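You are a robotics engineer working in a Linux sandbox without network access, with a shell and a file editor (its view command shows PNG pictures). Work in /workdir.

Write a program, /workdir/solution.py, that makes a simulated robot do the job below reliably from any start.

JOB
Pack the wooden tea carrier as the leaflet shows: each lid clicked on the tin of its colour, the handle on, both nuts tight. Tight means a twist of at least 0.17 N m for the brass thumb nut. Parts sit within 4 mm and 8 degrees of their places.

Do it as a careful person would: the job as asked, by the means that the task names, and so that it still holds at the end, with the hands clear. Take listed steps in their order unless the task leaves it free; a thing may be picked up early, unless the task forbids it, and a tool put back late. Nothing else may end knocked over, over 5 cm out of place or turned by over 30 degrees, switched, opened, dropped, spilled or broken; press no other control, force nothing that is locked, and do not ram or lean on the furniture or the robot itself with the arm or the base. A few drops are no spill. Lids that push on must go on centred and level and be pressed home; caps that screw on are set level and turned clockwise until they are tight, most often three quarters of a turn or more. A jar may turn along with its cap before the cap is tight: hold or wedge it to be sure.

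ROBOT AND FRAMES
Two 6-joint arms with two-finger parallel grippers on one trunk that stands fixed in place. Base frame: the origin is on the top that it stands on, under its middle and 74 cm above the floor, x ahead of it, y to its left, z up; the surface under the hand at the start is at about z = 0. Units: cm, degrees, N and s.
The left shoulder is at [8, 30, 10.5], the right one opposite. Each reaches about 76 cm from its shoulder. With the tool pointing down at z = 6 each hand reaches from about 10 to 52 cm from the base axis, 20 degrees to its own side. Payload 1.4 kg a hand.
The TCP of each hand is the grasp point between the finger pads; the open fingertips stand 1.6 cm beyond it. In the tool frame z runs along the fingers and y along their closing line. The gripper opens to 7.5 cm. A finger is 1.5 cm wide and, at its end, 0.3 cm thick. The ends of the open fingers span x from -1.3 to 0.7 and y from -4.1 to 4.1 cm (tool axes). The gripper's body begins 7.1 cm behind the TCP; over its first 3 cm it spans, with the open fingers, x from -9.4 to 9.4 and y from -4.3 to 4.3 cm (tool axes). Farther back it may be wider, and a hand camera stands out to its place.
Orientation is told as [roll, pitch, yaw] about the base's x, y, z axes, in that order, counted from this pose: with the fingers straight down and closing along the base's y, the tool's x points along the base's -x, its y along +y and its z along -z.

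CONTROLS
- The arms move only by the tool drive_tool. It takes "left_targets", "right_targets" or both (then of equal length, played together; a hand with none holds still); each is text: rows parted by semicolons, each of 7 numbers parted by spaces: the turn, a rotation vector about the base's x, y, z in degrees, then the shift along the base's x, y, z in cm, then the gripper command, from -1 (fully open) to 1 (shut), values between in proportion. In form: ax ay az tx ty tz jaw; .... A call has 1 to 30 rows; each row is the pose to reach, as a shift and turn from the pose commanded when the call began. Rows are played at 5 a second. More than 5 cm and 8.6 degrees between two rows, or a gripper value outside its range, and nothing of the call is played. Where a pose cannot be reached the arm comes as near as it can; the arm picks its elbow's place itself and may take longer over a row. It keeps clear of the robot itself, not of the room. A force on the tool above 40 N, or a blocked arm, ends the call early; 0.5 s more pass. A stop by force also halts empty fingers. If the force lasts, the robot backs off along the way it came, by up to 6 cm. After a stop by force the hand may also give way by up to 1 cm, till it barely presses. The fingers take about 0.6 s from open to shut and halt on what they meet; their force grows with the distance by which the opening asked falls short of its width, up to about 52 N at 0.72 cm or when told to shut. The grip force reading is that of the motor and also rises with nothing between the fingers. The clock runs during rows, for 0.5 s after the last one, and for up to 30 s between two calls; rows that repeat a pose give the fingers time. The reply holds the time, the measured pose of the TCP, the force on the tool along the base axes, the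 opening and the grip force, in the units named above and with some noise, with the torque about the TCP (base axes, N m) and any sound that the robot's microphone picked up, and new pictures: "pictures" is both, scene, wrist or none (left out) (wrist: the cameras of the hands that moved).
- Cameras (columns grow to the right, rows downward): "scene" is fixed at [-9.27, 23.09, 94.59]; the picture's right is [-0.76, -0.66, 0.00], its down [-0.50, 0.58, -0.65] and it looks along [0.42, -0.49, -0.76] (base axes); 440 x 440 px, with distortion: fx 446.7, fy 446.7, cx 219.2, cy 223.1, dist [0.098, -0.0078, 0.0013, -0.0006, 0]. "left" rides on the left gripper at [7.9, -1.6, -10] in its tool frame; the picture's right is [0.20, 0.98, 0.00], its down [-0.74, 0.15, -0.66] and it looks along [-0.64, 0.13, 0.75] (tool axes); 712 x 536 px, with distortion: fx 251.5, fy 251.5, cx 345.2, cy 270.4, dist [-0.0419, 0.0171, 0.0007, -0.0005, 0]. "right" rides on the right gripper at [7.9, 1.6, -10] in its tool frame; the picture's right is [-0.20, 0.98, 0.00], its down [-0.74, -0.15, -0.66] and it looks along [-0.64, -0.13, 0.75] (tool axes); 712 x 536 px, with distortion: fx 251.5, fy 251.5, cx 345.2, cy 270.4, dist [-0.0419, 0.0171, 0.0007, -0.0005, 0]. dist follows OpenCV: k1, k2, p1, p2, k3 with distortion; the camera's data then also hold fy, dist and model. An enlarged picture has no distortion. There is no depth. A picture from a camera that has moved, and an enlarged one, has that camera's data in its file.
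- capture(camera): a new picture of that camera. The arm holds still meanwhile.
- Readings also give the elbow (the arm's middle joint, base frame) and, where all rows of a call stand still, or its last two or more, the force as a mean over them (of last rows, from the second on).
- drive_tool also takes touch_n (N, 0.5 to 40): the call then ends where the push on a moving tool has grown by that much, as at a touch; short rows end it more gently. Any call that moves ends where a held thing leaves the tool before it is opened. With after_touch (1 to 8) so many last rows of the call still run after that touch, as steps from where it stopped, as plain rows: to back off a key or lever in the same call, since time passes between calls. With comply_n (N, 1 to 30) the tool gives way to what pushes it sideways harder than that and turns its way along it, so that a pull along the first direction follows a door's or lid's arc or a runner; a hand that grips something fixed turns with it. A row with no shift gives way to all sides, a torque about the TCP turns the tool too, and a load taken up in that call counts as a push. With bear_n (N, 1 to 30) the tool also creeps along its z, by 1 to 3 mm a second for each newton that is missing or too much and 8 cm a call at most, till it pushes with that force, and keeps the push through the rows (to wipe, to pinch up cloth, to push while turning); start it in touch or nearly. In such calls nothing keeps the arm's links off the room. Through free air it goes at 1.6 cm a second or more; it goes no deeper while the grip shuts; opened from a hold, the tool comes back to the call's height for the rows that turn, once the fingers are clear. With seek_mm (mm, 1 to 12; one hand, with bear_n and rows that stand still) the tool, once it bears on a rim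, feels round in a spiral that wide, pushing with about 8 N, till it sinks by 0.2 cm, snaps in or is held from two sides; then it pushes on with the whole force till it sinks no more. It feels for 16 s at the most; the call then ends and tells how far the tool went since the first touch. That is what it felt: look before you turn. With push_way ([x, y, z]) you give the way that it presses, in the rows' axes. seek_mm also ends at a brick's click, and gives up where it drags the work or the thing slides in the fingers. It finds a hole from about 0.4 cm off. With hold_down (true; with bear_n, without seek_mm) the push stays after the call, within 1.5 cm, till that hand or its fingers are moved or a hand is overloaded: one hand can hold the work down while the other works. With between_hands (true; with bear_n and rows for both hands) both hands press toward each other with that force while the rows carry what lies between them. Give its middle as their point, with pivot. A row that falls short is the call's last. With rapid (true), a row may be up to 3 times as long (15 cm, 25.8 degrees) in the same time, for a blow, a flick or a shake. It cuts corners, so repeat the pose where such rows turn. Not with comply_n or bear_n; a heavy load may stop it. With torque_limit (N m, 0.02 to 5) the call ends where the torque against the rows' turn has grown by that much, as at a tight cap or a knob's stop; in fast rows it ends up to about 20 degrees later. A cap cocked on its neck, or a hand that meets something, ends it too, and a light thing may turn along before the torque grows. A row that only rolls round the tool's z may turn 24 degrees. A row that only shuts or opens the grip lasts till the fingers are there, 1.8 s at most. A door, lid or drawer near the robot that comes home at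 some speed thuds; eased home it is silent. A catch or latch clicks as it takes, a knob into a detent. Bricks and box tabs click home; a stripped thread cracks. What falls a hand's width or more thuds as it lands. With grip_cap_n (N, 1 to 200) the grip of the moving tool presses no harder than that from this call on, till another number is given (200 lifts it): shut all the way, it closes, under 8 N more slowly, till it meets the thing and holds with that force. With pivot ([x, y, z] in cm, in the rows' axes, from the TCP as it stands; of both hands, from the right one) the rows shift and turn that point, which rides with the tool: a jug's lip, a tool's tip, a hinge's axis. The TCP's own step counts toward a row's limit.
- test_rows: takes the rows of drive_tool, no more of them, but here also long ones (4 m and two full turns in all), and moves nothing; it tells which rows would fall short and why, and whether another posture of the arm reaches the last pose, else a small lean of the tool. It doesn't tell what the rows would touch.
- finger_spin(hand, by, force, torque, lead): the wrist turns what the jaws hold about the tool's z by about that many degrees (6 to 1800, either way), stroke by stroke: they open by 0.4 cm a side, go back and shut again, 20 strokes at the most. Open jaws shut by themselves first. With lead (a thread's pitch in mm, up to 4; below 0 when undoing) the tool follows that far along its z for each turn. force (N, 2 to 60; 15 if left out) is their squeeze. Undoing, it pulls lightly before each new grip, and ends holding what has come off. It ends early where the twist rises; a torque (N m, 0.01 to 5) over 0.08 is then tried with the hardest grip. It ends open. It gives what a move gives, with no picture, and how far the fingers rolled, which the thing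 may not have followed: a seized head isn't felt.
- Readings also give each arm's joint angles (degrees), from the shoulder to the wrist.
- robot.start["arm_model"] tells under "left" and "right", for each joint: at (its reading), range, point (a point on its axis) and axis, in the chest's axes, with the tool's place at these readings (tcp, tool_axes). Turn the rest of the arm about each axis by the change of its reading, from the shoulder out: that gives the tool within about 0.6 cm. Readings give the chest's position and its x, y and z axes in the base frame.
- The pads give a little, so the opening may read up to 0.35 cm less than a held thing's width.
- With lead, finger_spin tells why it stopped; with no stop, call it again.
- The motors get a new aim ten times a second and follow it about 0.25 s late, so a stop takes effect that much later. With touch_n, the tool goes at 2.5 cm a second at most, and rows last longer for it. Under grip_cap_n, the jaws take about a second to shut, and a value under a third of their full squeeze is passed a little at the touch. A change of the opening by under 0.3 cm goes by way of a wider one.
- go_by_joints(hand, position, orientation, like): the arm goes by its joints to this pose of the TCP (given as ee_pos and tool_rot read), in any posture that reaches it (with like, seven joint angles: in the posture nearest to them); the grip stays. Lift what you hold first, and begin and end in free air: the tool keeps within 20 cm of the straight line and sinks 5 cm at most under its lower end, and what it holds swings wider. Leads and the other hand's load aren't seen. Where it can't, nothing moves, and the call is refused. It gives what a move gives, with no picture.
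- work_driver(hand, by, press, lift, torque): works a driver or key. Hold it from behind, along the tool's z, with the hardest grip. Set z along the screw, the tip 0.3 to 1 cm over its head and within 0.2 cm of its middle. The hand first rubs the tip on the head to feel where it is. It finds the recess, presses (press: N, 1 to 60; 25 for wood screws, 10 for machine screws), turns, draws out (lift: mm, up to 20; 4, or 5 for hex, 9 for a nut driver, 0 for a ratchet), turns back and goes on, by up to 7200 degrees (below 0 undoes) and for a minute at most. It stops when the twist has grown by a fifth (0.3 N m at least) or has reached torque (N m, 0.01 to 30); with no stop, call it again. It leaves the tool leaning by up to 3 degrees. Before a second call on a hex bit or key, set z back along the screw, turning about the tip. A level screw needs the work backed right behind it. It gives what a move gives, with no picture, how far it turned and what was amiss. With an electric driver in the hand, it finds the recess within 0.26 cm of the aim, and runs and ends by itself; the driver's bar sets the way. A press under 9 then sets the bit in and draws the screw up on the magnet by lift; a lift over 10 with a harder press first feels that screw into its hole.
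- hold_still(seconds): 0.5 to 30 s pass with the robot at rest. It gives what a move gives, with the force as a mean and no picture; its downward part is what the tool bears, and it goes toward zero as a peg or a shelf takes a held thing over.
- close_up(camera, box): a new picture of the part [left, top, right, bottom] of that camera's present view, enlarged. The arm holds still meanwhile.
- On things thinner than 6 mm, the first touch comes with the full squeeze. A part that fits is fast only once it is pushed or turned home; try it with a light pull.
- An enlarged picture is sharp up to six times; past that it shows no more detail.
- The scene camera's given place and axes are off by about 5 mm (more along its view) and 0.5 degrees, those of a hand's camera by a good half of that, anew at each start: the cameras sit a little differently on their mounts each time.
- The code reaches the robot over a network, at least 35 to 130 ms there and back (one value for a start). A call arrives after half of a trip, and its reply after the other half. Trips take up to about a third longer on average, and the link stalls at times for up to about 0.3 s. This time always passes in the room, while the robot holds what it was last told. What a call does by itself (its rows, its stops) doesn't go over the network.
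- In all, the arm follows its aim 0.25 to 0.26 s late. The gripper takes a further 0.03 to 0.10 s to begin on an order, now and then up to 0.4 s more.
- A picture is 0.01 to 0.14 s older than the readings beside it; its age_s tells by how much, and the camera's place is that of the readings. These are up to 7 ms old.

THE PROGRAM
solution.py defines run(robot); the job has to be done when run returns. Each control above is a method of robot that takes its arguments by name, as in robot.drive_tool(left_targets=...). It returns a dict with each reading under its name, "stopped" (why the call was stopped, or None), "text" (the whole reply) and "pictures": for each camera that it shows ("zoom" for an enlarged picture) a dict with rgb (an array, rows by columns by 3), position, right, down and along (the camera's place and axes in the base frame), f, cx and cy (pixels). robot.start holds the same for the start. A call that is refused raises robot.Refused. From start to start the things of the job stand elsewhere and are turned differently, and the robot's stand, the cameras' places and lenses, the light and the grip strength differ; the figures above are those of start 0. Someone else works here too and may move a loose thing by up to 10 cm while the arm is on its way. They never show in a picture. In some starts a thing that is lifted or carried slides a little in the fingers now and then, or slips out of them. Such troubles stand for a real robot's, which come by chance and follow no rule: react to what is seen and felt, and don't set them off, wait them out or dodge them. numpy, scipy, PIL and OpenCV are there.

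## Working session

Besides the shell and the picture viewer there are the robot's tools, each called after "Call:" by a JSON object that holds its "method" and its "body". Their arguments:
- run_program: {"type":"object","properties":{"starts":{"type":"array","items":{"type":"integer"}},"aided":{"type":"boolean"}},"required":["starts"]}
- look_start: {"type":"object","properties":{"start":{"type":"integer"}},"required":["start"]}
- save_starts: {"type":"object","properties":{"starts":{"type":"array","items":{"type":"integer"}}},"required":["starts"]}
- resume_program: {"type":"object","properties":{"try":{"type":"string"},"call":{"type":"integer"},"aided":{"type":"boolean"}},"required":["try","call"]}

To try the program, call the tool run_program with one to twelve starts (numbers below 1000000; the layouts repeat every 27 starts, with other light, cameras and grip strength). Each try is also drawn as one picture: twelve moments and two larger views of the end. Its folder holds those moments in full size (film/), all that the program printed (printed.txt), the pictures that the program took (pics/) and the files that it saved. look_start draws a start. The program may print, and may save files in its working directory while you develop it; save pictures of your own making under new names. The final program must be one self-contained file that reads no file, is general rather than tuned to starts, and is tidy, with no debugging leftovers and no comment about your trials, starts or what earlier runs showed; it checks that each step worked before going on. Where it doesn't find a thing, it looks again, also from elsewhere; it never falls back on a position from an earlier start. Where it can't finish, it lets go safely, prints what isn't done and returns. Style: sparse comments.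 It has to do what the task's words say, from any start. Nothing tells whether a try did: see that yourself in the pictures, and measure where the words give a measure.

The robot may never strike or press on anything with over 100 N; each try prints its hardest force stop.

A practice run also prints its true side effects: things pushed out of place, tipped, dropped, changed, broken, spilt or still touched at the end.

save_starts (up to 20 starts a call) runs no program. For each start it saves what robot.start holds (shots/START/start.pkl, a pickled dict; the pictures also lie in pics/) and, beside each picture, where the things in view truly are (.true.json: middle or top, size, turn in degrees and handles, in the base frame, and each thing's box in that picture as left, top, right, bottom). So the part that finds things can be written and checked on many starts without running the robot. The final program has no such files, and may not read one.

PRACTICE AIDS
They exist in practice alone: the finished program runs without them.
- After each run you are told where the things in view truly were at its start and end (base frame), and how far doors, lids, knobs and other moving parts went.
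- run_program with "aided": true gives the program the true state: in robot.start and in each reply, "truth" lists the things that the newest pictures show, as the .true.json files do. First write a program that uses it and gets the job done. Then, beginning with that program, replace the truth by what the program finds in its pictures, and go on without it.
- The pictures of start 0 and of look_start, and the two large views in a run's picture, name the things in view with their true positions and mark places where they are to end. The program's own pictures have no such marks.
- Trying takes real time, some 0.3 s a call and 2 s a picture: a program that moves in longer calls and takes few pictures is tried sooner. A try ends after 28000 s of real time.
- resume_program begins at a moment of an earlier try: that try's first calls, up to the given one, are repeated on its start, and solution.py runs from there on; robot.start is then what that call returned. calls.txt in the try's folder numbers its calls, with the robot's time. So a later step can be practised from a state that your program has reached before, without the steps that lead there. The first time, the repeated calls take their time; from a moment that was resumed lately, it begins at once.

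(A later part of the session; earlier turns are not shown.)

```bash
cd /workdir && wc -l src/*.py && cat src/a_kin.py src/b_view.py src/c_shapes.py
```

```text
  208 src/a_kin.py
  194 src/b_view.py
  128 src/c_shapes.py
  127 src/d_cal.py
  179 src/e_find.py
  140 src/f_plan.py
   74 src/g_scene.py
  111 src/h_arm.py
  365 src/i_job.py
 1526 total
"""Packs the tea carrier with the right arm, guided by its hand camera. Units: cm, degrees, N."""
import itertools

import cv2
import numpy as np
from scipy.spatial.transform import Rotation

# ---------------------------------------------------------------- geometry

X, Y, Z = np.eye(3)


def turn(axis, degrees):
    a = np.radians(np.asarray(degrees, float))
    i, j = (axis + 1) % 3, (axis + 2) % 3
    R = np.zeros(a.shape + (3, 3))
    R[..., axis, axis] = 1
    R[..., i, i] = R[..., j, j] = np.cos(a)
    R[..., j, i], R[..., i, j] = np.sin(a), -np.sin(a)
    return R


def rot(vector):
    return Rotation.from_rotvec(vector, degrees=True).as_matrix()


def rotvec(R):
    return Rotation.from_matrix(R).as_rotvec(degrees=True)


def pose(p=(0, 0, 0), R=np.eye(3)):
    p, R = np.asarray(p, float), np.asarray(R, float)
    T = np.zeros(np.broadcast_shapes(p.shape[:-1], R.shape[:-2]) + (4, 4))
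    T[..., :3, :3], T[..., :3, 3], T[..., 3, 3] = R, p, 1
    return T


def inverse(T):
    return np.linalg.inv(T)


def apply(T, P):
    return np.asarray(P, float) @ np.swapaxes(T[..., :3, :3], -1, -2) + (T[..., None, :3, 3] if T.ndim > 2 else T[:3, 3])


def shifted(T, d):
    return pose(T[..., :3, 3] + d, T[..., :3, :3])


def nudged(T, twist):
    return pose(T[:3, 3] + twist[:3], rot(twist[3:]) @ T[:3, :3])


def difference(A, B):
    return np.r_[A[:3, 3] - B[:3, 3], rotvec(A[:3, :3] @ B[:3, :3].T)]


def norm(v):
    return np.linalg.norm(v, axis=-1)


def unit(v):
    return v / (norm(v)[..., None] + 1e-12)


def heading(v):
    return np.degrees(np.arctan2(v[..., 1], v[..., 0]))


def wrap(a):
    return (a + 180) % 360 - 180


def tilt(T):
    return np.degrees(np.arccos(np.clip(T[..., 2, 2], -1, 1)))


def upright(T):
    """The rotation that stands T's z axis up by the shortest way."""
    axis = np.cross(T[:3, 2], Z)
    return rot(unit(axis) * tilt(T))


def ring(n):
    a = 2 * np.pi * (np.arange(n) + 0.5) / n
    return np.c_[np.cos(a), np.sin(a), np.zeros(n)]


# ---------------------------------------------------------------- the arm

DOWN = np.diag([-1.0, 1.0, -1.0])
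ARM_AXIS = np.array([6.0, -30.0, 10.5])
SHOULDER, UPPER, FORE, WRIST, TOOL = 2.0, 26.4, np.array([24.5, 0, 6.0]), 7.4, np.array([4.4, 0, 16.63])
JOINT_LOW = np.array([-146.0, -86, 27, -86.5, 4, -116.5])
JOINT_HIGH = np.array([171.0, 116, 173, 87.3, 176, 116.5])

# The arm's errors: joint offsets, camera mount, tilt and height of the base, link lengths, sag.
OFFSET, MOUNT, BASE, LINKS, SAG = slice(0, 6), slice(6, 12), slice(12, 15), slice(15, 17), slice(17, 22)
ERROR_SPREAD = np.array([1e-3, 2, 2, 3, 3, 3, .3, .3, .3, .3, .3, .3, .8, .8, .8, .2, .2, .6, .6, .6, .3, .3])
NO_ERRORS = np.zeros(len(ERROR_SPREAD))
JOINT_PLAY = np.array([.12, .08, .1, .12, .12, .15])


def forward(q, errors=NO_ERRORS):
    q = np.asarray(q, float)
    upper = np.sin(np.radians(q[..., 1]))
    fore = np.sin(np.radians(q[..., 1] + q[..., 2] - 14))
    lean = np.sin(np.radians(q[..., 1] + q[..., 2] + q[..., 3]))
    side = np.sin(np.radians(q[..., 4] - 90))
    s, zero = errors[SAG], 0 * upper
    q = q + errors[OFFSET] + np.stack([zero, s[0] * upper + s[1] * fore, s[2] * fore, s[3] * lean, s[4] * side, zero], -1)
    R = turn(0, errors[BASE][0]) @ turn(1, errors[BASE][1]) @ turn(2, q[..., 0])
    p = ARM_AXIS + errors[BASE][2] * Z + R @ (SHOULDER * X)
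    R = R @ turn(1, q[..., 1])
    p = p + R @ ((UPPER + errors[LINKS][0]) * Z)
    R = R @ turn(1, q[..., 2] - 90)
    p = p + R @ (FORE + errors[LINKS][1] * X)
    R = R @ turn(1, q[..., 3] - 90)
    p = p - R @ (WRIST * Z)
    R = R @ turn(0, 90 - q[..., 4]) @ turn(2, -q[..., 5]) @ DOWN
    return pose(p + R @ TOOL, R)


def nominal_joints(T):
    R = T[..., :3, :3]
    w = T[..., :3, 3] - R @ TOOL - ARM_AXIS
    q1 = heading(w)
    L = turn(2, -q1) @ R
    side = np.degrees(np.arcsin(np.clip(L[..., 1, 2], -1, 1)))
    lean = np.degrees(np.arctan2(L[..., 0, 2], -L[..., 2, 2]))
    q6 = -heading((turn(0, -side) @ turn(1, lean) @ L @ DOWN)[..., 0])
    u = norm(w[..., :2]) - SHOULDER - WRIST * np.sin(np.radians(lean))
    v = w[..., 2] + WRIST * np.cos(np.radians(lean))
    fore = norm(FORE)
    bend = np.arccos(np.clip((u * u + v * v - UPPER ** 2 - fore ** 2) / (2 * UPPER * fore), -1, 1))
    q2 = np.degrees(np.arctan2(u, v) - np.arctan2(fore * np.sin(bend), UPPER + fore * np.cos(bend)))
    q3 = np.degrees(bend + np.arctan2(FORE[2], FORE[0]))
    return np.stack([q1, q2, q3, 180 - lean - q2 - q3, 90 - side, q6], -1)


def joints_for(T, errors):
    """The joint readings at which the tool truly is at T."""
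    q = nominal_joints(T)
    for _ in range(4):
        q = nominal_joints(T @ inverse(forward(q, errors)) @ forward(q))
    return q


def joint_room(q):
    return np.minimum(q - JOINT_LOW, JOINT_HIGH - q).min(-1)


def hand_pose(p, yaw, lean=0.0):
    return pose(p, turn(2, yaw) @ turn(1, -np.asarray(lean, float)) @ DOWN)


# ---------------------------------------------------------------- the hand

# Sections of a finger: z, least x, thickness beyond the closing face.
FINGER = np.array([[1.6, -0.45, 0.3], [0.8, -1.3, 0.45], [-1.2, -3.0, 0.9], [-3.2, -5.3, 1.95],
                   [-4.2, -6.9, 2.5], [-5.0, -9.4, 3.1], [-7.0, -9.4, 3.1]])
FINGER_FRONT = 0.7
FULL_OPENING = 7.5


def finger_corners(width, side):
    return np.array([[x, side * (width / 2 + y), z] for z, back, thick in FINGER
                     for x in (back, FINGER_FRONT) for y in (0, thick)])


def box_corners(low, high):
    return np.array(list(itertools.product(*zip(low, high))), float)




def box_points(low, high, spacing):
    """Points on the faces of a box."""
    axes = [np.linspace(a, b, int(np.ceil((b - a) / spacing)) + 1) for a, b in zip(low, high)]
    P = np.array(list(itertools.product(*axes)))
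    return P[((P == low) | (P == high))[:, np.array(low) != high].any(1)]


FINGER_SKIN = np.concatenate([
    box_points((np.interp(-z, -FINGER[:, 0], FINGER[:, 1]), 0, z),
               (FINGER_FRONT, np.interp(-z, -FINGER[:, 0], FINGER[:, 2]), z), 0.75)
    for z in np.arange(1.6, -7, -0.6)])
BODY_SKIN = np.concatenate([box_points((-9.4, -4.3, -9.4), (0.9, 4.3, -6.9), 1.3),
                            box_points((6.4, 0.1, -11.6), (9.4, 3.1, -8.6), 1.0),
                            box_points((0.9, 0, -11), (6.4, 2, -9.6), 1.5)])
LINK_RADIUS = 3.8


def hand_skin(width):
    finger = FINGER_SKIN + Y * width / 2
    return np.concatenate([finger, finger * [1, -1, 1], BODY_SKIN])


def link_points(q, tool):
    """Points along the middle of the upper arm, the forearm and the wrist."""
    out = turn(2, q[:, 0]) @ X
    a, b = np.radians(q[:, 1:2]), np.radians(q[:, 1:2] + q[:, 2:3] - 90)
    shoulder = ARM_AXIS + SHOULDER * out
    elbow = shoulder + UPPER * (np.sin(a) * out + np.cos(a) * Z)
    wrist = elbow + (FORE[0] * np.cos(b) + FORE[2] * np.sin(b)) * out + (FORE[2] * np.cos(b) - FORE[0] * np.sin(b)) * Z
    hub, neck = np.swapaxes(apply(tool, [-TOOL, (-TOOL[0], 0, -12)]), 0, 1)
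    spans = ((shoulder, elbow, 10), (elbow, wrist, 10), (wrist, hub, 3), (hub, neck, 2))
    return np.stack([a + (b - a) * (i + 1) / n for a, b, n in spans for i in range(n)], 1)
# ---------------------------------------------------------------- pictures

class View:
    """A picture with the true pose of its camera as far as it is known."""

    def __init__(self, picture, mount, width):
        self.rgb = np.ascontiguousarray(picture["rgb"])
        self.f, self.centre = picture["f"], np.array([picture["cx"], picture["cy"]])
        self.dist = picture.get("dist", [0] * 5)
        self.mount, self.width = mount, width
        self.q = nominal_joints(camera_pose(picture) @ inverse(mount))
        self.number = picture.get("number")  #DBG
        self.smooth = cv2.GaussianBlur(self.rgb.astype(np.float32), (0, 0), 0.7)
        self.size = np.array(self.rgb.shape[1::-1])
        self.white = None
        self.place(NO_ERRORS)

    def camera_at(self, errors, play=0.0):
        return forward(self.q + play, errors) @ nudged(self.mount, errors[MOUNT])

    def place(self, errors):
        self.tool, self.camera = forward(self.q, errors), self.camera_at(errors)
        self.covered = None
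        return self

    @property
    def eye(self):
        return self.camera[:3, 3]

    def project(self, P):
        C = (P - self.eye) @ self.camera[:3, :3]
        depth = np.maximum(C[..., 2], 1e-3)
        x, y = np.clip(C[..., 0] / depth, -9, 9), np.clip(C[..., 1] / depth, -9, 9)
        k1, k2, p1, p2 = self.dist[:4]
        r2 = np.minimum(x * x + y * y, 4)
        gain = 1 + k1 * r2 + k2 * r2 * r2
        uv = np.stack([x * gain + 2 * p1 * x * y + p2 * (r2 + 2 * x * x),
                       y * gain + 2 * p2 * x * y + p1 * (r2 + 2 * y * y)], -1)
        return np.where(C[..., 2:] > 0.5, uv * self.f + self.centre, -1e4)

    def sample(self, image, uv):
        flat = uv.reshape(-1, uv.shape[-2] if uv.ndim > 2 else 1, 2).astype(np.float32)
        parts = [cv2.remap(image, flat[i:i + 30000], None, cv2.INTER_LINEAR, borderMode=cv2.BORDER_REPLICATE)
                 for i in range(0, len(flat), 30000)]
        return np.concatenate(parts).reshape(uv.shape[:-1] + image.shape[2:])

    def hand_mask(self):
        if self.covered is None:
            mask = np.zeros(self.rgb.shape[:2], np.uint8)
            bodies = [box_corners((-9.4, -4.5, -9.4), (0.9, 4.5, -6.2)), box_corners((-7.3, -2.9, -14), (-1.5, 2.9, -9))]
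            for side in (-1, 1):
                corners = finger_corners(self.width, side)
                bodies += [corners[i:i + 8] for i in range(0, len(corners) - 4, 4)]
            for body in bodies:
                uv = self.project(apply(self.tool, body))
                cv2.fillConvexPoly(mask, cv2.convexHull(uv[uv[:, 0] > -9e3].round().astype(np.int32)), 1)
            gap = cv2.distanceTransform(1 - mask, cv2.DIST_L2, 3)
            self.covered = (gap < 0.018 * self.f).astype(np.float32)
        return self.covered

    def shows(self, P, border=3):
        uv = self.project(P)
        inside = ((uv > border) & (uv < self.size - 1 - border)).all(-1)
        return inside & (self.sample(self.hand_mask(), uv) < 0.5)

    def find_edges(self, P, tangent, sign, reach):
        """For each model point the nearby picture edge: offset along the normal, the normal, the contrast."""
        uv = self.project(P)
        along = unit(self.project(P + 0.02 * tangent) - uv)
        normal = np.c_[-along[:, 1], along[:, 0]]
        step = max(0.5, reach / 10)
        s = np.arange(-reach - 2 * step, reach + 2.01 * step, step)
        image = self.smooth if step <= 0.8 else cv2.GaussianBlur(self.smooth, (0, 0), 0.7 * step)
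        line = uv[:, None] + s[None, :, None] * normal[:, None]
        left, middle, right = (self.sample(image, line + k * along[:, None]) for k in (-1.2, 0, 1.2))
        profile = (left + middle + right) / 3
        change = profile[:, 2:] - profile[:, :-2]
        grey = change @ np.float32([0.4, 0.4, 0.2])
        colour = norm(change - grey[..., None])
        slope = np.where(sign[:, None] == 0, np.hypot(grey, 0.8 * colour), grey * sign[:, None])
        level = profile[:, 2:-2].mean(-1) + 25
        peak = (slope[:, 1:-1] >= slope[:, :-2]) & (slope[:, 1:-1] >= slope[:, 2:])
        peak &= norm(right - left)[:, 2:-2] / 2.4 < 0.6 * norm(change)[:, 1:-1] / (2 * step)
        contrast = np.where(peak, slope[:, 1:-1], 0) / level
        score = np.sqrt(np.maximum(contrast, 0)) * np.exp(-0.5 * (s[2:-2] / (0.8 * reach)) ** 2)
        rows, i = np.arange(len(P)), score.argmax(1)
        a, b, c = slope[rows, i], slope[rows, i + 1], slope[rows, i + 2]
        offset = s[i + 2] + step * np.clip(0.5 * (a - c) / np.minimum(a - 2 * b + c, -1e-6), -1, 1)
        return offset, normal, contrast[rows, i]

    def plane(self, grid, z):
        """The picture as seen straight down on the level z, and where that is valid."""
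        uv = cv2.resize(self.project(grid.knots + z * Z).astype(np.float32), grid.size, interpolation=cv2.INTER_LINEAR)
        valid = cv2.remap(1 - self.hand_mask(), uv, None, cv2.INTER_NEAREST)
        return cv2.remap(self.smooth, uv, None, cv2.INTER_LINEAR, borderMode=cv2.BORDER_REPLICATE), valid

    def table_colour(self):
        if self.white is None:
            image, valid = self.plane(Grid(self.eye[:2] - 35, self.eye[:2] + 35, 1.0), 0)
            self.white = np.percentile(image[valid > 0] if valid.any() else self.smooth.reshape(-1, 3), 70, axis=0) + 3
        return self.white


class Grid:
    def __init__(self, low, high, cell):
        self.low, self.cell = np.array(low, float), cell
        count = np.ceil((high - self.low) / (4 * cell)).astype(int)
        self.size = tuple(4 * count)
        self.knots = self.at(np.stack(np.meshgrid(*map(np.arange, count)), -1) * 4 + 1.5)
        self.points = self.at(np.stack(np.meshgrid(*map(np.arange, self.size)), -1))

    def at(self, index):
        return np.concatenate([self.low + self.cell * index, 0 * index[..., :1]], -1)

    def offsets(self, radius):
        n = int(radius / self.cell) + 1
        return np.stack(np.meshgrid(*[np.arange(-n, n + 1) * self.cell] * 2), -1)


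def convolve(image, kernel):
    return cv2.filter2D(np.float32(image), -1, np.float32(kernel), borderType=cv2.BORDER_CONSTANT)


def camera_pose(picture):
    u, _, v = np.linalg.svd(np.array([picture["right"], picture["down"], picture["along"]]).T)
    return pose(picture["position"], u @ v)


class Fit:
    """Fits the edges of a shape to pictures, from a first pose and its covariance."""

    def __init__(self, views, shape, start, cov, reach, blockers=(), seed=None):
        self.pose = start if seed is None else seed
        prior = np.linalg.inv(cov)
        self.support, self.count, self.info = 0.0, 0, np.zeros((6, 6))
        while True:
            finest = True
            rows = []
            for view in views:
                scale = view.f / norm(self.pose[:3, 3] - view.eye)
                least = 1.6 + view.f / 600
                finest &= reach * scale <= least
                rows.append(self.measure(view, shape, max(least, reach * scale), blockers))
            J, offset, weight, scale, found = (np.concatenate(r) for r in zip(*rows))
            if found.sum() < 8:
                self.support = 0.0
                break
            gap, step = difference(self.pose, start), np.zeros(6)
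            for shrink in (1.0, 0.7, 0.5, 0.35, 0.35):
                miss = (offset - J @ step) / (shrink * scale)
                w = found * weight / (1 + miss ** 2) ** 2 / (0.5 * scale) ** 2 * min(1.0, 150 / found.sum())
                self.info = J.T @ (w[:, None] * J)
                step = np.linalg.solve(self.info + prior, J.T @ (w * offset) - prior @ gap)
            self.pose = nudged(self.pose, step)
            good = found & (abs(offset - J @ step) < 0.45 * scale)
            self.count, self.support = good.sum(), (good * weight).sum() / weight.sum()
            if finest and (reach < 0.02 or abs(J @ step).mean() < 0.15):
                break
            reach *= 0.62
        self.cov = np.linalg.inv(self.info + prior)
        gap = difference(self.pose, start)
        self.surprise = np.sqrt(gap @ prior @ gap)

    def measure(self, view, shape, reach, blockers):
        P, tangent, sign, weight = shape.edges(apply(inverse(self.pose), view.eye))
        P, tangent = apply(self.pose, P), tangent @ self.pose[:3, :3].T
        keep = view.shows(P) & ~hidden(P, view.eye, blockers) if len(P) else []
        if np.sum(keep) == 0:
            return np.zeros((0, 6)), np.zeros(0), np.zeros(0), np.zeros(0), np.zeros(0, bool)
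        P, tangent, sign, weight = P[keep], tangent[keep], sign[keep], weight[keep]
        offset, normal, contrast = view.find_edges(P, tangent, sign, reach)
        uv = view.project(P)
        G = np.stack([((view.project(P + 0.01 * e) - uv) * normal).sum(1) * 100 for e in (X, Y, Z)], 1)
        J = np.c_[G, np.radians(np.cross(P - self.pose[:3, 3], G))]
        return J, offset, weight, np.full(len(P), reach), contrast > 0.012


def hidden(P, eye, blockers):
    out = np.zeros(len(P), bool)
    for shape, T in blockers:
        back = inverse(T)
        out |= shape.hides(apply(back, P), apply(back, eye), 0.12)
    return out


def spread(*sigmas):
    return np.diag(np.square(np.array(sigmas, float)))


def edge_set(parts):
    parts = [(P, np.broadcast_to(t, P.shape), np.full(len(P), s), np.full(len(P), w)) for P, t, s, w in parts]
    return tuple(np.concatenate(column) for column in zip(*parts))


# ---------------------------------------------------------------- the parts

class Round:
    """A turned part. Its outline runs from the foot up as (r, z, weight of a line seen there)."""

    def __init__(self, outline, sides=1.0, foot=1.0, shoulder=None):
        self.outline = np.array(outline, float)
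        self.sides, self.foot = sides, foot
        self.radius, self.height = self.outline[:, 0].max(), self.outline[-1, 1]
        self.reach = np.hypot(self.radius, self.height)
        self.columns = [(self.radius, shoulder or self.height)]
        if shoulder:
            self.columns.append((self.outline[self.outline[:, 1] > shoulder, 0].max(), self.height))

    def radius_at(self, z):
        return np.interp(z, self.outline[:, 1], self.outline[:, 0])

    def hides(self, P, eye, margin):
        z = np.linspace(0, self.height, int(self.height / 0.25) + 2)
        ray = eye - P
        share = (z - P[:, 2:]) / np.where(abs(ray[:, 2:]) < 1e-6, 1e-6, ray[:, 2:])
        r = norm(P[:, None, :2] + share[..., None] * ray[:, None, :2])
        return ((share > 0.004) & (share < 1) & (r < self.radius_at(z) + margin)).any(1)

    def edges(self, eye):
        r, z, line = self.outline.T
        normals = np.r_[[[0, -1]], unit(np.c_[np.diff(z), -np.diff(r)]), [[0, 1]]]
        u = ring(max(24, int(28 * self.radius)))
        parts = []
        for i in range(len(r)):
            P = r[i] * u + z[i] * Z
            below, above = (((n[0] * u + n[1] * Z) * (eye - P)).sum(1) > 0 for n in normals[i:i + 2])
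            parts.append((P[below != above], np.cross(Z, u)[below != above], 0, self.foot if z[i] < 0.3 else 1.0))
            if line[i]:
                parts.append((P[below & above], np.cross(Z, u)[below & above], 0, line[i]))
        for i, (out, up) in enumerate(normals[1:-1]):
            cosine = (r[i] - up / max(out, 1e-6) * (eye[2] - z[i])) / max(norm(eye[:2]), 1e-6)
            n = int(np.hypot(r[i + 1] - r[i], z[i + 1] - z[i]) / 0.25)
            if abs(cosine) < 1 and n:
                for side in (-1, 1):
                    d = turn(2, heading(eye) + side * np.degrees(np.arccos(cosine))) @ X
                    a, b = r[i] * d + z[i] * Z, r[i + 1] * d + z[i + 1] * Z
                    parts.append((a + (np.arange(n)[:, None] + 0.5) / n * (b - a), unit(b - a), 0, self.sides))
        edges = edge_set(parts)
        seen = ~self.hides(edges[0], eye, -0.04)
        return tuple(e[seen] for e in edges)

    def distance(self, P):
        r, z = np.hypot(P[..., 0], P[..., 1]), P[..., 2]
        return np.min([corner_gap(r - radius, np.maximum(-z, z - top)) for radius, top in self.columns], 0)

    def skin(self):
        return np.concatenate([radius * ring(20) + z * Z for radius, top in self.columns
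                               for z in np.linspace(0, top, int(top / 1.2) + 2)] + [self.radius / 2 * ring(6)])


def corner_gap(a, b):
    return np.hypot(np.maximum(a, 0), np.maximum(b, 0)) + np.minimum(np.maximum(a, b), 0)


def line_points(a, b, spacing=0.35):
    n = max(2, int(norm(b - a) / spacing))
    return a + (np.arange(n)[:, None] + 0.5) / n * (b - a)


class Board:
    """A rectangular board with round pockets (x, y, r); shade is 1 if it is darker than all around it, else 0."""

    def __init__(self, length, width, height, pockets, floor, shade):
        self.half, self.height = np.array([length / 2, width / 2]), height
        self.pockets, self.floor, self.shade = np.array(pockets), floor, shade
        self.radius = self.reach = norm(self.half)

    def hides(self, P, eye, margin):
        out = np.zeros(len(P), bool)
        for z in (0, self.height / 2, self.height):
            share = (z - P[:, 2:]) / (eye[2] - P[:, 2:])
            out |= (share[:, 0] > 0.004) & (abs(P[:, :2] + share * (eye - P)[:, :2]) < self.half + margin).all(1)
        return out

    def edges(self, eye):
        parts, top = [], self.height * Z
        corners = np.c_[np.array([[1, 1], [-1, 1], [-1, -1], [1, -1]]) * self.half, np.zeros(4)]
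        for a, b in zip(corners, np.roll(corners, -1, 0)):
            along = unit(b - a)
            facing = (eye - a) @ np.cross(along, Z) / eye[2]
            if facing < 0:
                parts.append((line_points(a, b) + top, along, self.shade, 1.0))
            elif facing > 0.2:
                parts += [(line_points(a, b) + top, along, -self.shade, 0.3),
                          (line_points(a, b), along, self.shade, 0.1 if self.shade else 0.6)]
        for x, y, r in self.pockets:
            u = ring(int(20 * r) + 16)
            rim, tangent = [x, y, self.height] + r * u, np.cross(Z, u)
            ray = rim - eye
            facing = (ray * u).sum(1) / -ray[:, 2]
            seen = (facing > 0.2) | (self.floor == 0)
            parts.append((rim[seen], tangent[seen], 1, 1.0))
            foot = rim - (self.height - self.floor) * Z
            through = foot + (eye - foot) * (self.height - self.floor) / (eye[2] - self.floor)
            seen = (facing > 0.25) & (norm(through[:, :2] - [x, y]) < r - 0.3)
            parts.append((foot[seen], tangent[seen], -1, 0.5))
        return edge_set(parts)

    def distance(self, P):
        flat = corner_gap(abs(P[..., 0]) - self.half[0], abs(P[..., 1]) - self.half[1])
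        return corner_gap(flat, np.maximum(-P[..., 2], P[..., 2] - self.height))

    def skin(self):
        return box_points((*-self.half, 0), (*self.half, self.height), 0.8)


PITCH, ROW, POST_X, DECK, POCKET_FLOOR = 6.2, 4.1, 9.3, 2.5, 0.72
SEATS = {"infuser": [(-PITCH / 2, 0)], "glass": [(i * PITCH, j * ROW) for i in (-2, -1, 0) for j in (-1, 1)],
         "handle": [(0, 0)], "nut": [(-POST_X, 0), (POST_X, 0)]}
TIN_SEATS = {"red": (PITCH, -ROW), "green": (2 * PITCH, -ROW), "blue": (PITCH, ROW), "yellow": (2 * PITCH, ROW)}
CARRIER = Board(31.6, 14.8, DECK, [(*s, 2.036) for s in SEATS["glass"]] + [(*s, 2.435) for s in TIN_SEATS.values()]
                + [(*SEATS["infuser"][0], 1.341)], POCKET_FLOOR, shade=1)
POST = Round([(0.61, DECK, 0), (0.61, 10.7, 0.5), (0.29, 10.71, 0), (0.29, 12.75, 0), (0.19, 12.85, 0.3)],
             foot=0, shoulder=10.7)
GLASS = Round([(1.75, 0, 0), (1.89, 0.25, 0), (1.935, 1.6, 0), (1.71, 4.1, 0), (2.0, 5.8, 0), (2.26, 7.03, 1),
               (2.35, 7.63, 1)], sides=0.6, foot=0.6)
TIN = Round([(2.35, 0, 0), (2.35, 5.0, 1), (2.25, 5.01, 0), (2.24, 5.55, 0), (2.17, 5.7, 0.6)])
LID = Round([(2.6, 0, 0), (2.6, 1.04, 0.3), (2.5, 1.19, 0.3)])
INFUSER = Round([(1.26, 0, 0), (1.26, 5.52, 0.6), (0.98, 5.8, 0), (0.69, 5.81, 1), (0.69, 7.62, 0), (0.55, 7.78, 0)],
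                shoulder=5.8)
NUT = Round([(1.23, 0, 0), (1.22, 1.05, 0.4), (1.04, 1.31, 0.6)])
BAR = Board(21.6, 2.4, 1.3, [(-POST_X, 0, 0.38), (POST_X, 0, 0.38)], 0, shade=0)
```

```bash
cd /workdir && cat src/d_cal.py src/e_find.py
```

```text
# ---------------------------------------------------------------- calibration

TABLE = (np.array([-14.0, -94.0]), np.array([74.0, 22.0]))


class Calibration:
    """Kalman filter over the arm's errors and the carrier's place, fed with views of the carrier."""

    def __init__(self, place=(0.0, 0.0, 0.0)):
        self.state = np.r_[NO_ERRORS, place]
        self.cov = spread(*ERROR_SPREAD, 2, 2, 6)

    @property
    def errors(self):
        return self.state[:-3]

    @property
    def carrier(self):
        return carrier_pose(self.state[-3:])

    def loosen(self, shift, spin):
        self.cov[-3:, -3:] += spread(shift, shift, spin)

    def sensitivity(self, view, state):
        """How the carrier would appear in the view for this state, and how that changes with state and joint play."""
        def appears(s, play=0.0):
            return view.camera @ inverse(view.camera_at(s[:-3], play)) @ carrier_pose(s[-3:])

        T = appears(state)
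        J = np.array([difference(appears(state + d), T) for d in 0.01 * np.eye(len(state))]).T * 100
        K = np.array([difference(appears(state, d), T) for d in np.diag(JOINT_PLAY)]).T
        return T, J, K @ K.T + spread(.02, .02, .02, .03, .03, .03)

    def match(self, view, blockers=(), seeds=1):
        view.place(self.errors)
        T, J, noise = self.sensitivity(view, self.state)
        cov = J @ self.cov @ J.T + noise
        reach = np.clip(3 * np.sqrt(np.trace(cov[:3, :3])), 0.5, 1.5)
        starts = [np.zeros(6)] + list(np.random.default_rng(0).multivariate_normal(np.zeros(6), cov, seeds - 1))
        return max((Fit([view], Frame(), T, 4 * cov, reach, blockers, nudged(T, s)) for s in starts),
                   key=lambda fit: fit.support)

    def learn(self, view, fit):
        state = self.state
        for _ in range(3):
            T, J, noise = self.sensitivity(view, state)
            noise = noise + fit.cov
            gain = self.cov @ J.T @ np.linalg.inv(J @ self.cov @ J.T + noise)
            state = self.state + gain @ (difference(fit.pose, T) + J @ (state - self.state))
        keep = np.eye(len(state)) - gain @ J
        self.state, self.cov = state, keep @ self.cov @ keep.T + gain @ noise @ gain.T


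def carrier_pose(place):
    return pose([place[0], place[1], 0], turn(2, place[2]))


def posts(carrier):
    return [(POST, carrier @ pose([x, 0, 0])) for x in (-POST_X, POST_X)]


class Frame:
    """The carrier's tray and posts as one shape to fit."""

    def edges(self, eye):
        tray = CARRIER.edges(eye)
        seen = ~hidden(tray[0], eye, posts(pose()))
        sets = [[column[seen] for column in tray]]
        for _, T in posts(pose()):
            P, *rest = POST.edges(eye - T[:3, 3])
            sets.append([P + T[:3, 3], *rest])
        return tuple(np.concatenate(column) for column in zip(*sets))


def guess_board(views, board, is_wood, others=()):
    """The place (x, y, yaw up to a half turn) where a wooden rectangle fits the views best."""
    grid = Grid(*TABLE, 0.5)
    total, seen = 0, 0
    for view in views:
        image, valid = view.plane(grid, board.height)
        wood = is_wood(*np.moveaxis((image + 3) / view.table_colour(), -1, 0))
        total, seen = total + valid * np.where(wood, 1.0, -1.0), seen + valid
    evidence = total / np.maximum(seen, 1)
    for shape, T in others:
        evidence[shape.distance(apply(inverse(T), grid.points + Z)) < 0.5] = -1
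    offsets, best = grid.offsets(norm(board.half) + 2), (-np.inf,)
    for yaw in range(0, 180, 3):
        gap = (abs(offsets @ turn(2, yaw)[:2, :2]) - board.half).max(-1)
        score = convolve(evidence, np.where(gap < 0, 1.0, -0.5 * (gap < 2)))
        best = max(best, (score.max(), *grid.points.reshape(-1, 3)[score.argmax(), :2], yaw))
    return np.array(best[1:], float)


def dark_wood(r, g, b):
    return (g < 0.55) & (r > 1.02 * g) & (r < 2.2 * g) & (b > 0.55 * g)


def light_wood(r, g, b):
    return (r > 1.12 * g) & (r < 1.6 * g) & (b > 0.55 * g) & (b < 0.92 * g)


def calibrate(views):
    """Finds the carrier in the views and learns the arm's errors from it; None if it isn't there."""
    place = guess_board(views, CARRIER, dark_wood)
    outline = apply(carrier_pose(place), [(x, y, DECK) for x, y, _ in CARRIER.pockets])
    views = sorted(views, key=lambda v: -v.shows(outline).sum() + norm(v.eye - outline.mean(0)) / 20)
    tries = []
    for first in views[:3]:
        for flip in (0, 180):
            cal = Calibration(place + [0, 0, flip])
            fit = cal.match(first, seeds=6)
            tries.append((fit.support, fit.count, cal, first, fit))
        support, count, cal, view, fit = max(tries, key=lambda t: t[0])
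        if support > 0.8 and count > 150:
            break
    if support < 0.65:
        return None
    cal.learn(view.place(cal.errors), fit)
    for _ in range(2):
        for other in [v for v in views if v is not view]:
            fit = cal.match(other, seeds=2)
            if fit.support > 0.65 and fit.count > 80:
                cal.learn(other, fit)
                views.remove(other)
    return cal




# ---------------------------------------------------------------- finding things

HUES = {"red": 29, "yellow": 79, "green": 157, "blue": -117}


class Kind:
    """How one kind of part is recognised and held."""

    def __init__(self, name, shape, circle, wall, top, height, pad, force, level, rim, leans=True):
        self.name, self.shape = name, shape
        self.circle, self.wall, self.top = circle, wall, top
        self.height, self.pad, self.force, self.leans = height, np.array(pad), force, leans
        self.level, self.rim = level, rim - level
        self.width = 2 * (shape.radius if circle else shape.half[1])
        self.yaws = np.arange(0, 360, 7.5 if circle else 180)


KINDS = {kind.name: kind for kind in (
    Kind("infuser", INFUSER, (0.69, 7.3), (6.6, 7.1), 0.5, 5.1, (-0.1, 0, 0), 20, POCKET_FLOOR, DECK),
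    Kind("glass", GLASS, (2.3, 7.5), (7.35,), 0, 7.0, (-0.1, 0, 0), 18, POCKET_FLOOR, DECK),
    Kind("tin", TIN, (2.2, 5.6), (0.8, 1.3, 4.2, 4.6), 0, 4.7, (-0.1, 0, 0), 25, POCKET_FLOOR, DECK),
    Kind("lid", LID, (2.55, 1.0), (0.6,), 2.4, 0.6, (0.05, 0, 1.15), 30, 5.6, 6.42),
    Kind("handle", BAR, None, (), 0, 0.7, (0, 0, 1.1), 35, 10.7, 12.85, leans=False),
    Kind("nut", NUT, (1.17, 1.0), (0.4, 0.8), 1.0, 0.75, (0, 0, 1.1), 25, 12.0, 12.85, leans=False))}


def ring_peaks(views, grid, radius, z):
    """Places where the views agree on a level circle of this size and height, the best first."""
    field = np.zeros((3,) + grid.size[::-1], np.float32)
    for view in views:
        image, valid = view.plane(grid, z)
        xx, yy, xy = gradients(image)
        distance = cv2.resize(np.float32(norm(grid.knots + z * Z - view.eye)), grid.size)
        weight = cv2.erode(valid, None) * np.minimum(1, 28 / distance) ** 3 * max(view.eye[2] - z, 1) / distance
        edge = weight / (xx + yy + 0.03 ** 2)
        field += np.stack([weight, edge * (xx - yy), edge * 2 * xy])
    offsets = grid.offsets(radius + 0.6)
    band, angle = np.exp(-0.5 * ((norm(offsets) - radius) / 0.15) ** 2), 2 * np.radians(heading(offsets))
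    seen, a, b = (convolve(f, k * band / band.sum()) for f, k in zip(field, (1, np.cos(angle), np.sin(angle))))
    score = (a + b) / (seen + 0.15)
    peak = (score >= cv2.dilate(score, np.ones((9, 9)))) & (score > 0.15)
    return grid.points[peak][np.argsort(-score[peak])]


def gradients(image):
    level = 8 * (cv2.transform(image, np.full((1, 3), 1 / 3)) + 25)
    gx, gy = cv2.Sobel(image, cv2.CV_32F, 1, 0), cv2.Sobel(image, cv2.CV_32F, 0, 1)
    return [cv2.transform(a * b, np.ones((1, 3))) / level ** 2 for a, b in ((gx, gx), (gy, gy), (gx, gy))]


def tints(view, kind, T):
    """Log colours on a round part's wall and top, against the table's."""
    u, shape = ring(24), kind.shape
    eye = apply(inverse(T), view.eye)
    P = [shape.radius_at(z) * u + z * Z for z in kind.wall]
    P = [p[(unit(eye - p) * u).sum(1) > 0.2] for p in P]
    P = apply(T, np.concatenate(P + [share * kind.top * u + shape.height * Z for share in (0.4, 0.8) if kind.top]))
    if len(P) == 0:
        return np.zeros((0, 3))
    return np.log((view.sample(view.smooth, view.project(P)) + 3) / view.table_colour())[view.shows(P)]


def chroma(logs):
    return np.stack([logs[..., 0] - logs[..., 1], (logs[..., 0] + logs[..., 1]) / 2 - logs[..., 2]], -1)


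def colour_name(logs, kind):
    if len(logs) < 6:
        return None
    if kind.name == "infuser":
        return "black" if np.percentile(logs.mean(1), 35) < -0.7 else None
    c = chroma(logs)
    c = np.median(c[norm(c) >= np.median(norm(c))], 0)
    return min(HUES, key=lambda name: abs(wrap(heading(c) - HUES[name]))) if norm(c) > 0.17 else None


def standing(shift, spin=0.01):
    return spread(shift, shift, 0.1, 0.3, 0.3, spin)


def examine(views, kind, T, shift=0.3, blockers=()):
    """Fits a part near T in the views that show it best: support, pose and colour."""
    skin = apply(T, kind.shape.skin()[::3])
    shares = [np.mean(view.shows(skin) & ~hidden(skin, view.eye, blockers)) for view in views]
    order = sorted(range(len(views)), key=lambda i: -shares[i] ** 3 / norm(views[i].eye - T[:3, 3]))
    views = [views[i] for i in order[:3] if shares[i] > 0.4]
    if not views:
        return 0.0, T, None
    cov = standing(shift, 0.01 if kind.circle else 3)
    fits = [Fit([view], kind.shape, T, cov, 0.2 + shift, blockers) for view in views]
    support = np.array([fit.support for fit in fits])
    weight = support ** 6 / np.array([norm(view.eye - T[:3, 3]) for view in views]) ** 2 + 1e-12
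    twist = weight @ np.array([difference(fit.pose, T) for fit in fits]) / weight.sum()
    logs = [tints(view, kind, fit.pose) for view, fit in zip(views, fits) if kind.circle]
    return (np.sort(support)[-2:].mean(), nudged(T, twist * [1, 1, 0, 0, 0, 1]),
            colour_name(np.concatenate(logs), kind) if logs else None)


def point_cloud(views):
    """Points triangulated from features that two views share."""
    rays, looks, points = [], [], [np.zeros((0, 3))]
    for view in views:
        grey = cv2.cvtColor(view.rgb, cv2.COLOR_RGB2GRAY)
        keys, look = cv2.SIFT_create(1200, contrastThreshold=0.02).detectAndCompute(grey, np.uint8(view.hand_mask() < 0.5))
        K = np.array([[view.f, 0, view.centre[0]], [0, view.f, view.centre[1]], [0, 0, 1]])
        xy = cv2.undistortPoints(np.float32([key.pt for key in keys])[:, None] - 0.25, K, np.float64(view.dist))[:, 0]
        rays.append(unit(np.c_[xy, np.ones(len(xy))] @ view.camera[:3, :3].T))
        looks.append(unit(np.sqrt(look)))
    for i, j in itertools.combinations(range(len(views)), 2):
        base = views[j].eye - views[i].eye
        like = np.where(abs(unit(np.cross(base, rays[i])) @ rays[j].T) < 0.012, looks[i] @ looks[j].T, 0)
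        partner = like.argmax(1)
        good = (like.max(1) > 0.88) & (like.argmax(0)[partner] == np.arange(len(like)))
        a, b = rays[i][good], rays[j][partner[good]]
        cosine = (a * b).sum(1)
        depth = (a @ base - cosine * (b @ base)) / (1 - cosine ** 2 + 1e-9)
        points.append((views[i].eye + depth[:, None] * a)[(depth > 20) & (depth < 80) & (cosine < 0.992)])
    return np.concatenate(points)


class Wall:
    reach = np.inf

    def __init__(self, point, normal):
        self.point, self.normal = np.array(point, float), np.array(normal, float)

    def distance(self, P):
        return (P - self.point) @ self.normal

    def hides(self, P, eye, margin):
        return np.zeros(len(P), bool)


def find_leaflet(views):
    """The plane of the leaflet that leans at the back of the table, or None."""
    P = point_cloud(views)
    P = P[(P[:, 2] > 3) & (norm(P[:, :2] - ARM_AXIS[:2]) > 35)]
    if len(P) < 40:
        return None
    a, b, c = P[np.random.default_rng(0).integers(len(P), size=(3, 600))]
    normals = unit(np.cross(b - a, c - a))
    near = (abs(P @ normals.T - (a * normals).sum(1)) < 0.6) & (abs(normals[:, 2]) < 0.7) & (norm(normals) > 0.5)
    inside = near[:, near.sum(0).argmax()]
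    for _ in range(3):
        middle = P[inside].mean(0)
        normal = np.linalg.svd(P[inside] - middle, full_matrices=False)[2][2]
        inside = abs((P - middle) @ normal) < 0.7
    normal *= np.sign((ARM_AXIS - middle) @ normal)
    return Wall(middle + 0.3 * normal, normal) if inside.sum() >= 40 else None


class Clutter:
    """Whatever lies on the table besides the known things: places where no view shows bare table."""
    reach, height = np.inf, 3.0

    def __init__(self, views, known):
        self.grid = grid = Grid(*TABLE, 0.4)
        bare = np.zeros(grid.size[::-1], bool)
        for view in views:
            image, valid = view.plane(grid, 0)
            logs = np.log((image + 3) / view.table_colour())
            xx, yy, _ = gradients(image)
            plain = (valid > 0) & (xx + yy < 0.045 ** 2) & (norm(chroma(logs)) < 0.13) & (logs[..., 1] > -0.9)
            plain &= norm(grid.points - view.eye) < 2.6 * view.eye[2]
            bare |= cv2.morphologyEx(np.uint8(plain), cv2.MORPH_OPEN, np.ones((6, 6))) > 0
        for shape, T in known:
            if np.isfinite(shape.reach):
                bare |= shape.distance(apply(inverse(T), grid.points + shape.height / 2 * Z)) < 2.2
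        taken = cv2.morphologyEx(np.uint8(~bare), cv2.MORPH_OPEN, np.ones((5, 5)))
        self.gap = cv2.distanceTransform(1 - taken, cv2.DIST_L2, 5) * grid.cell

    def distance(self, P):
        index = np.clip(((P[..., :2] - self.grid.low) / self.grid.cell).round().astype(int), 0, np.array(self.grid.size) - 1)
        return corner_gap(self.gap[index[..., 1], index[..., 0]], P[..., 2] - self.height)

    def hides(self, P, eye, margin):
        return np.zeros(len(P), bool)
```

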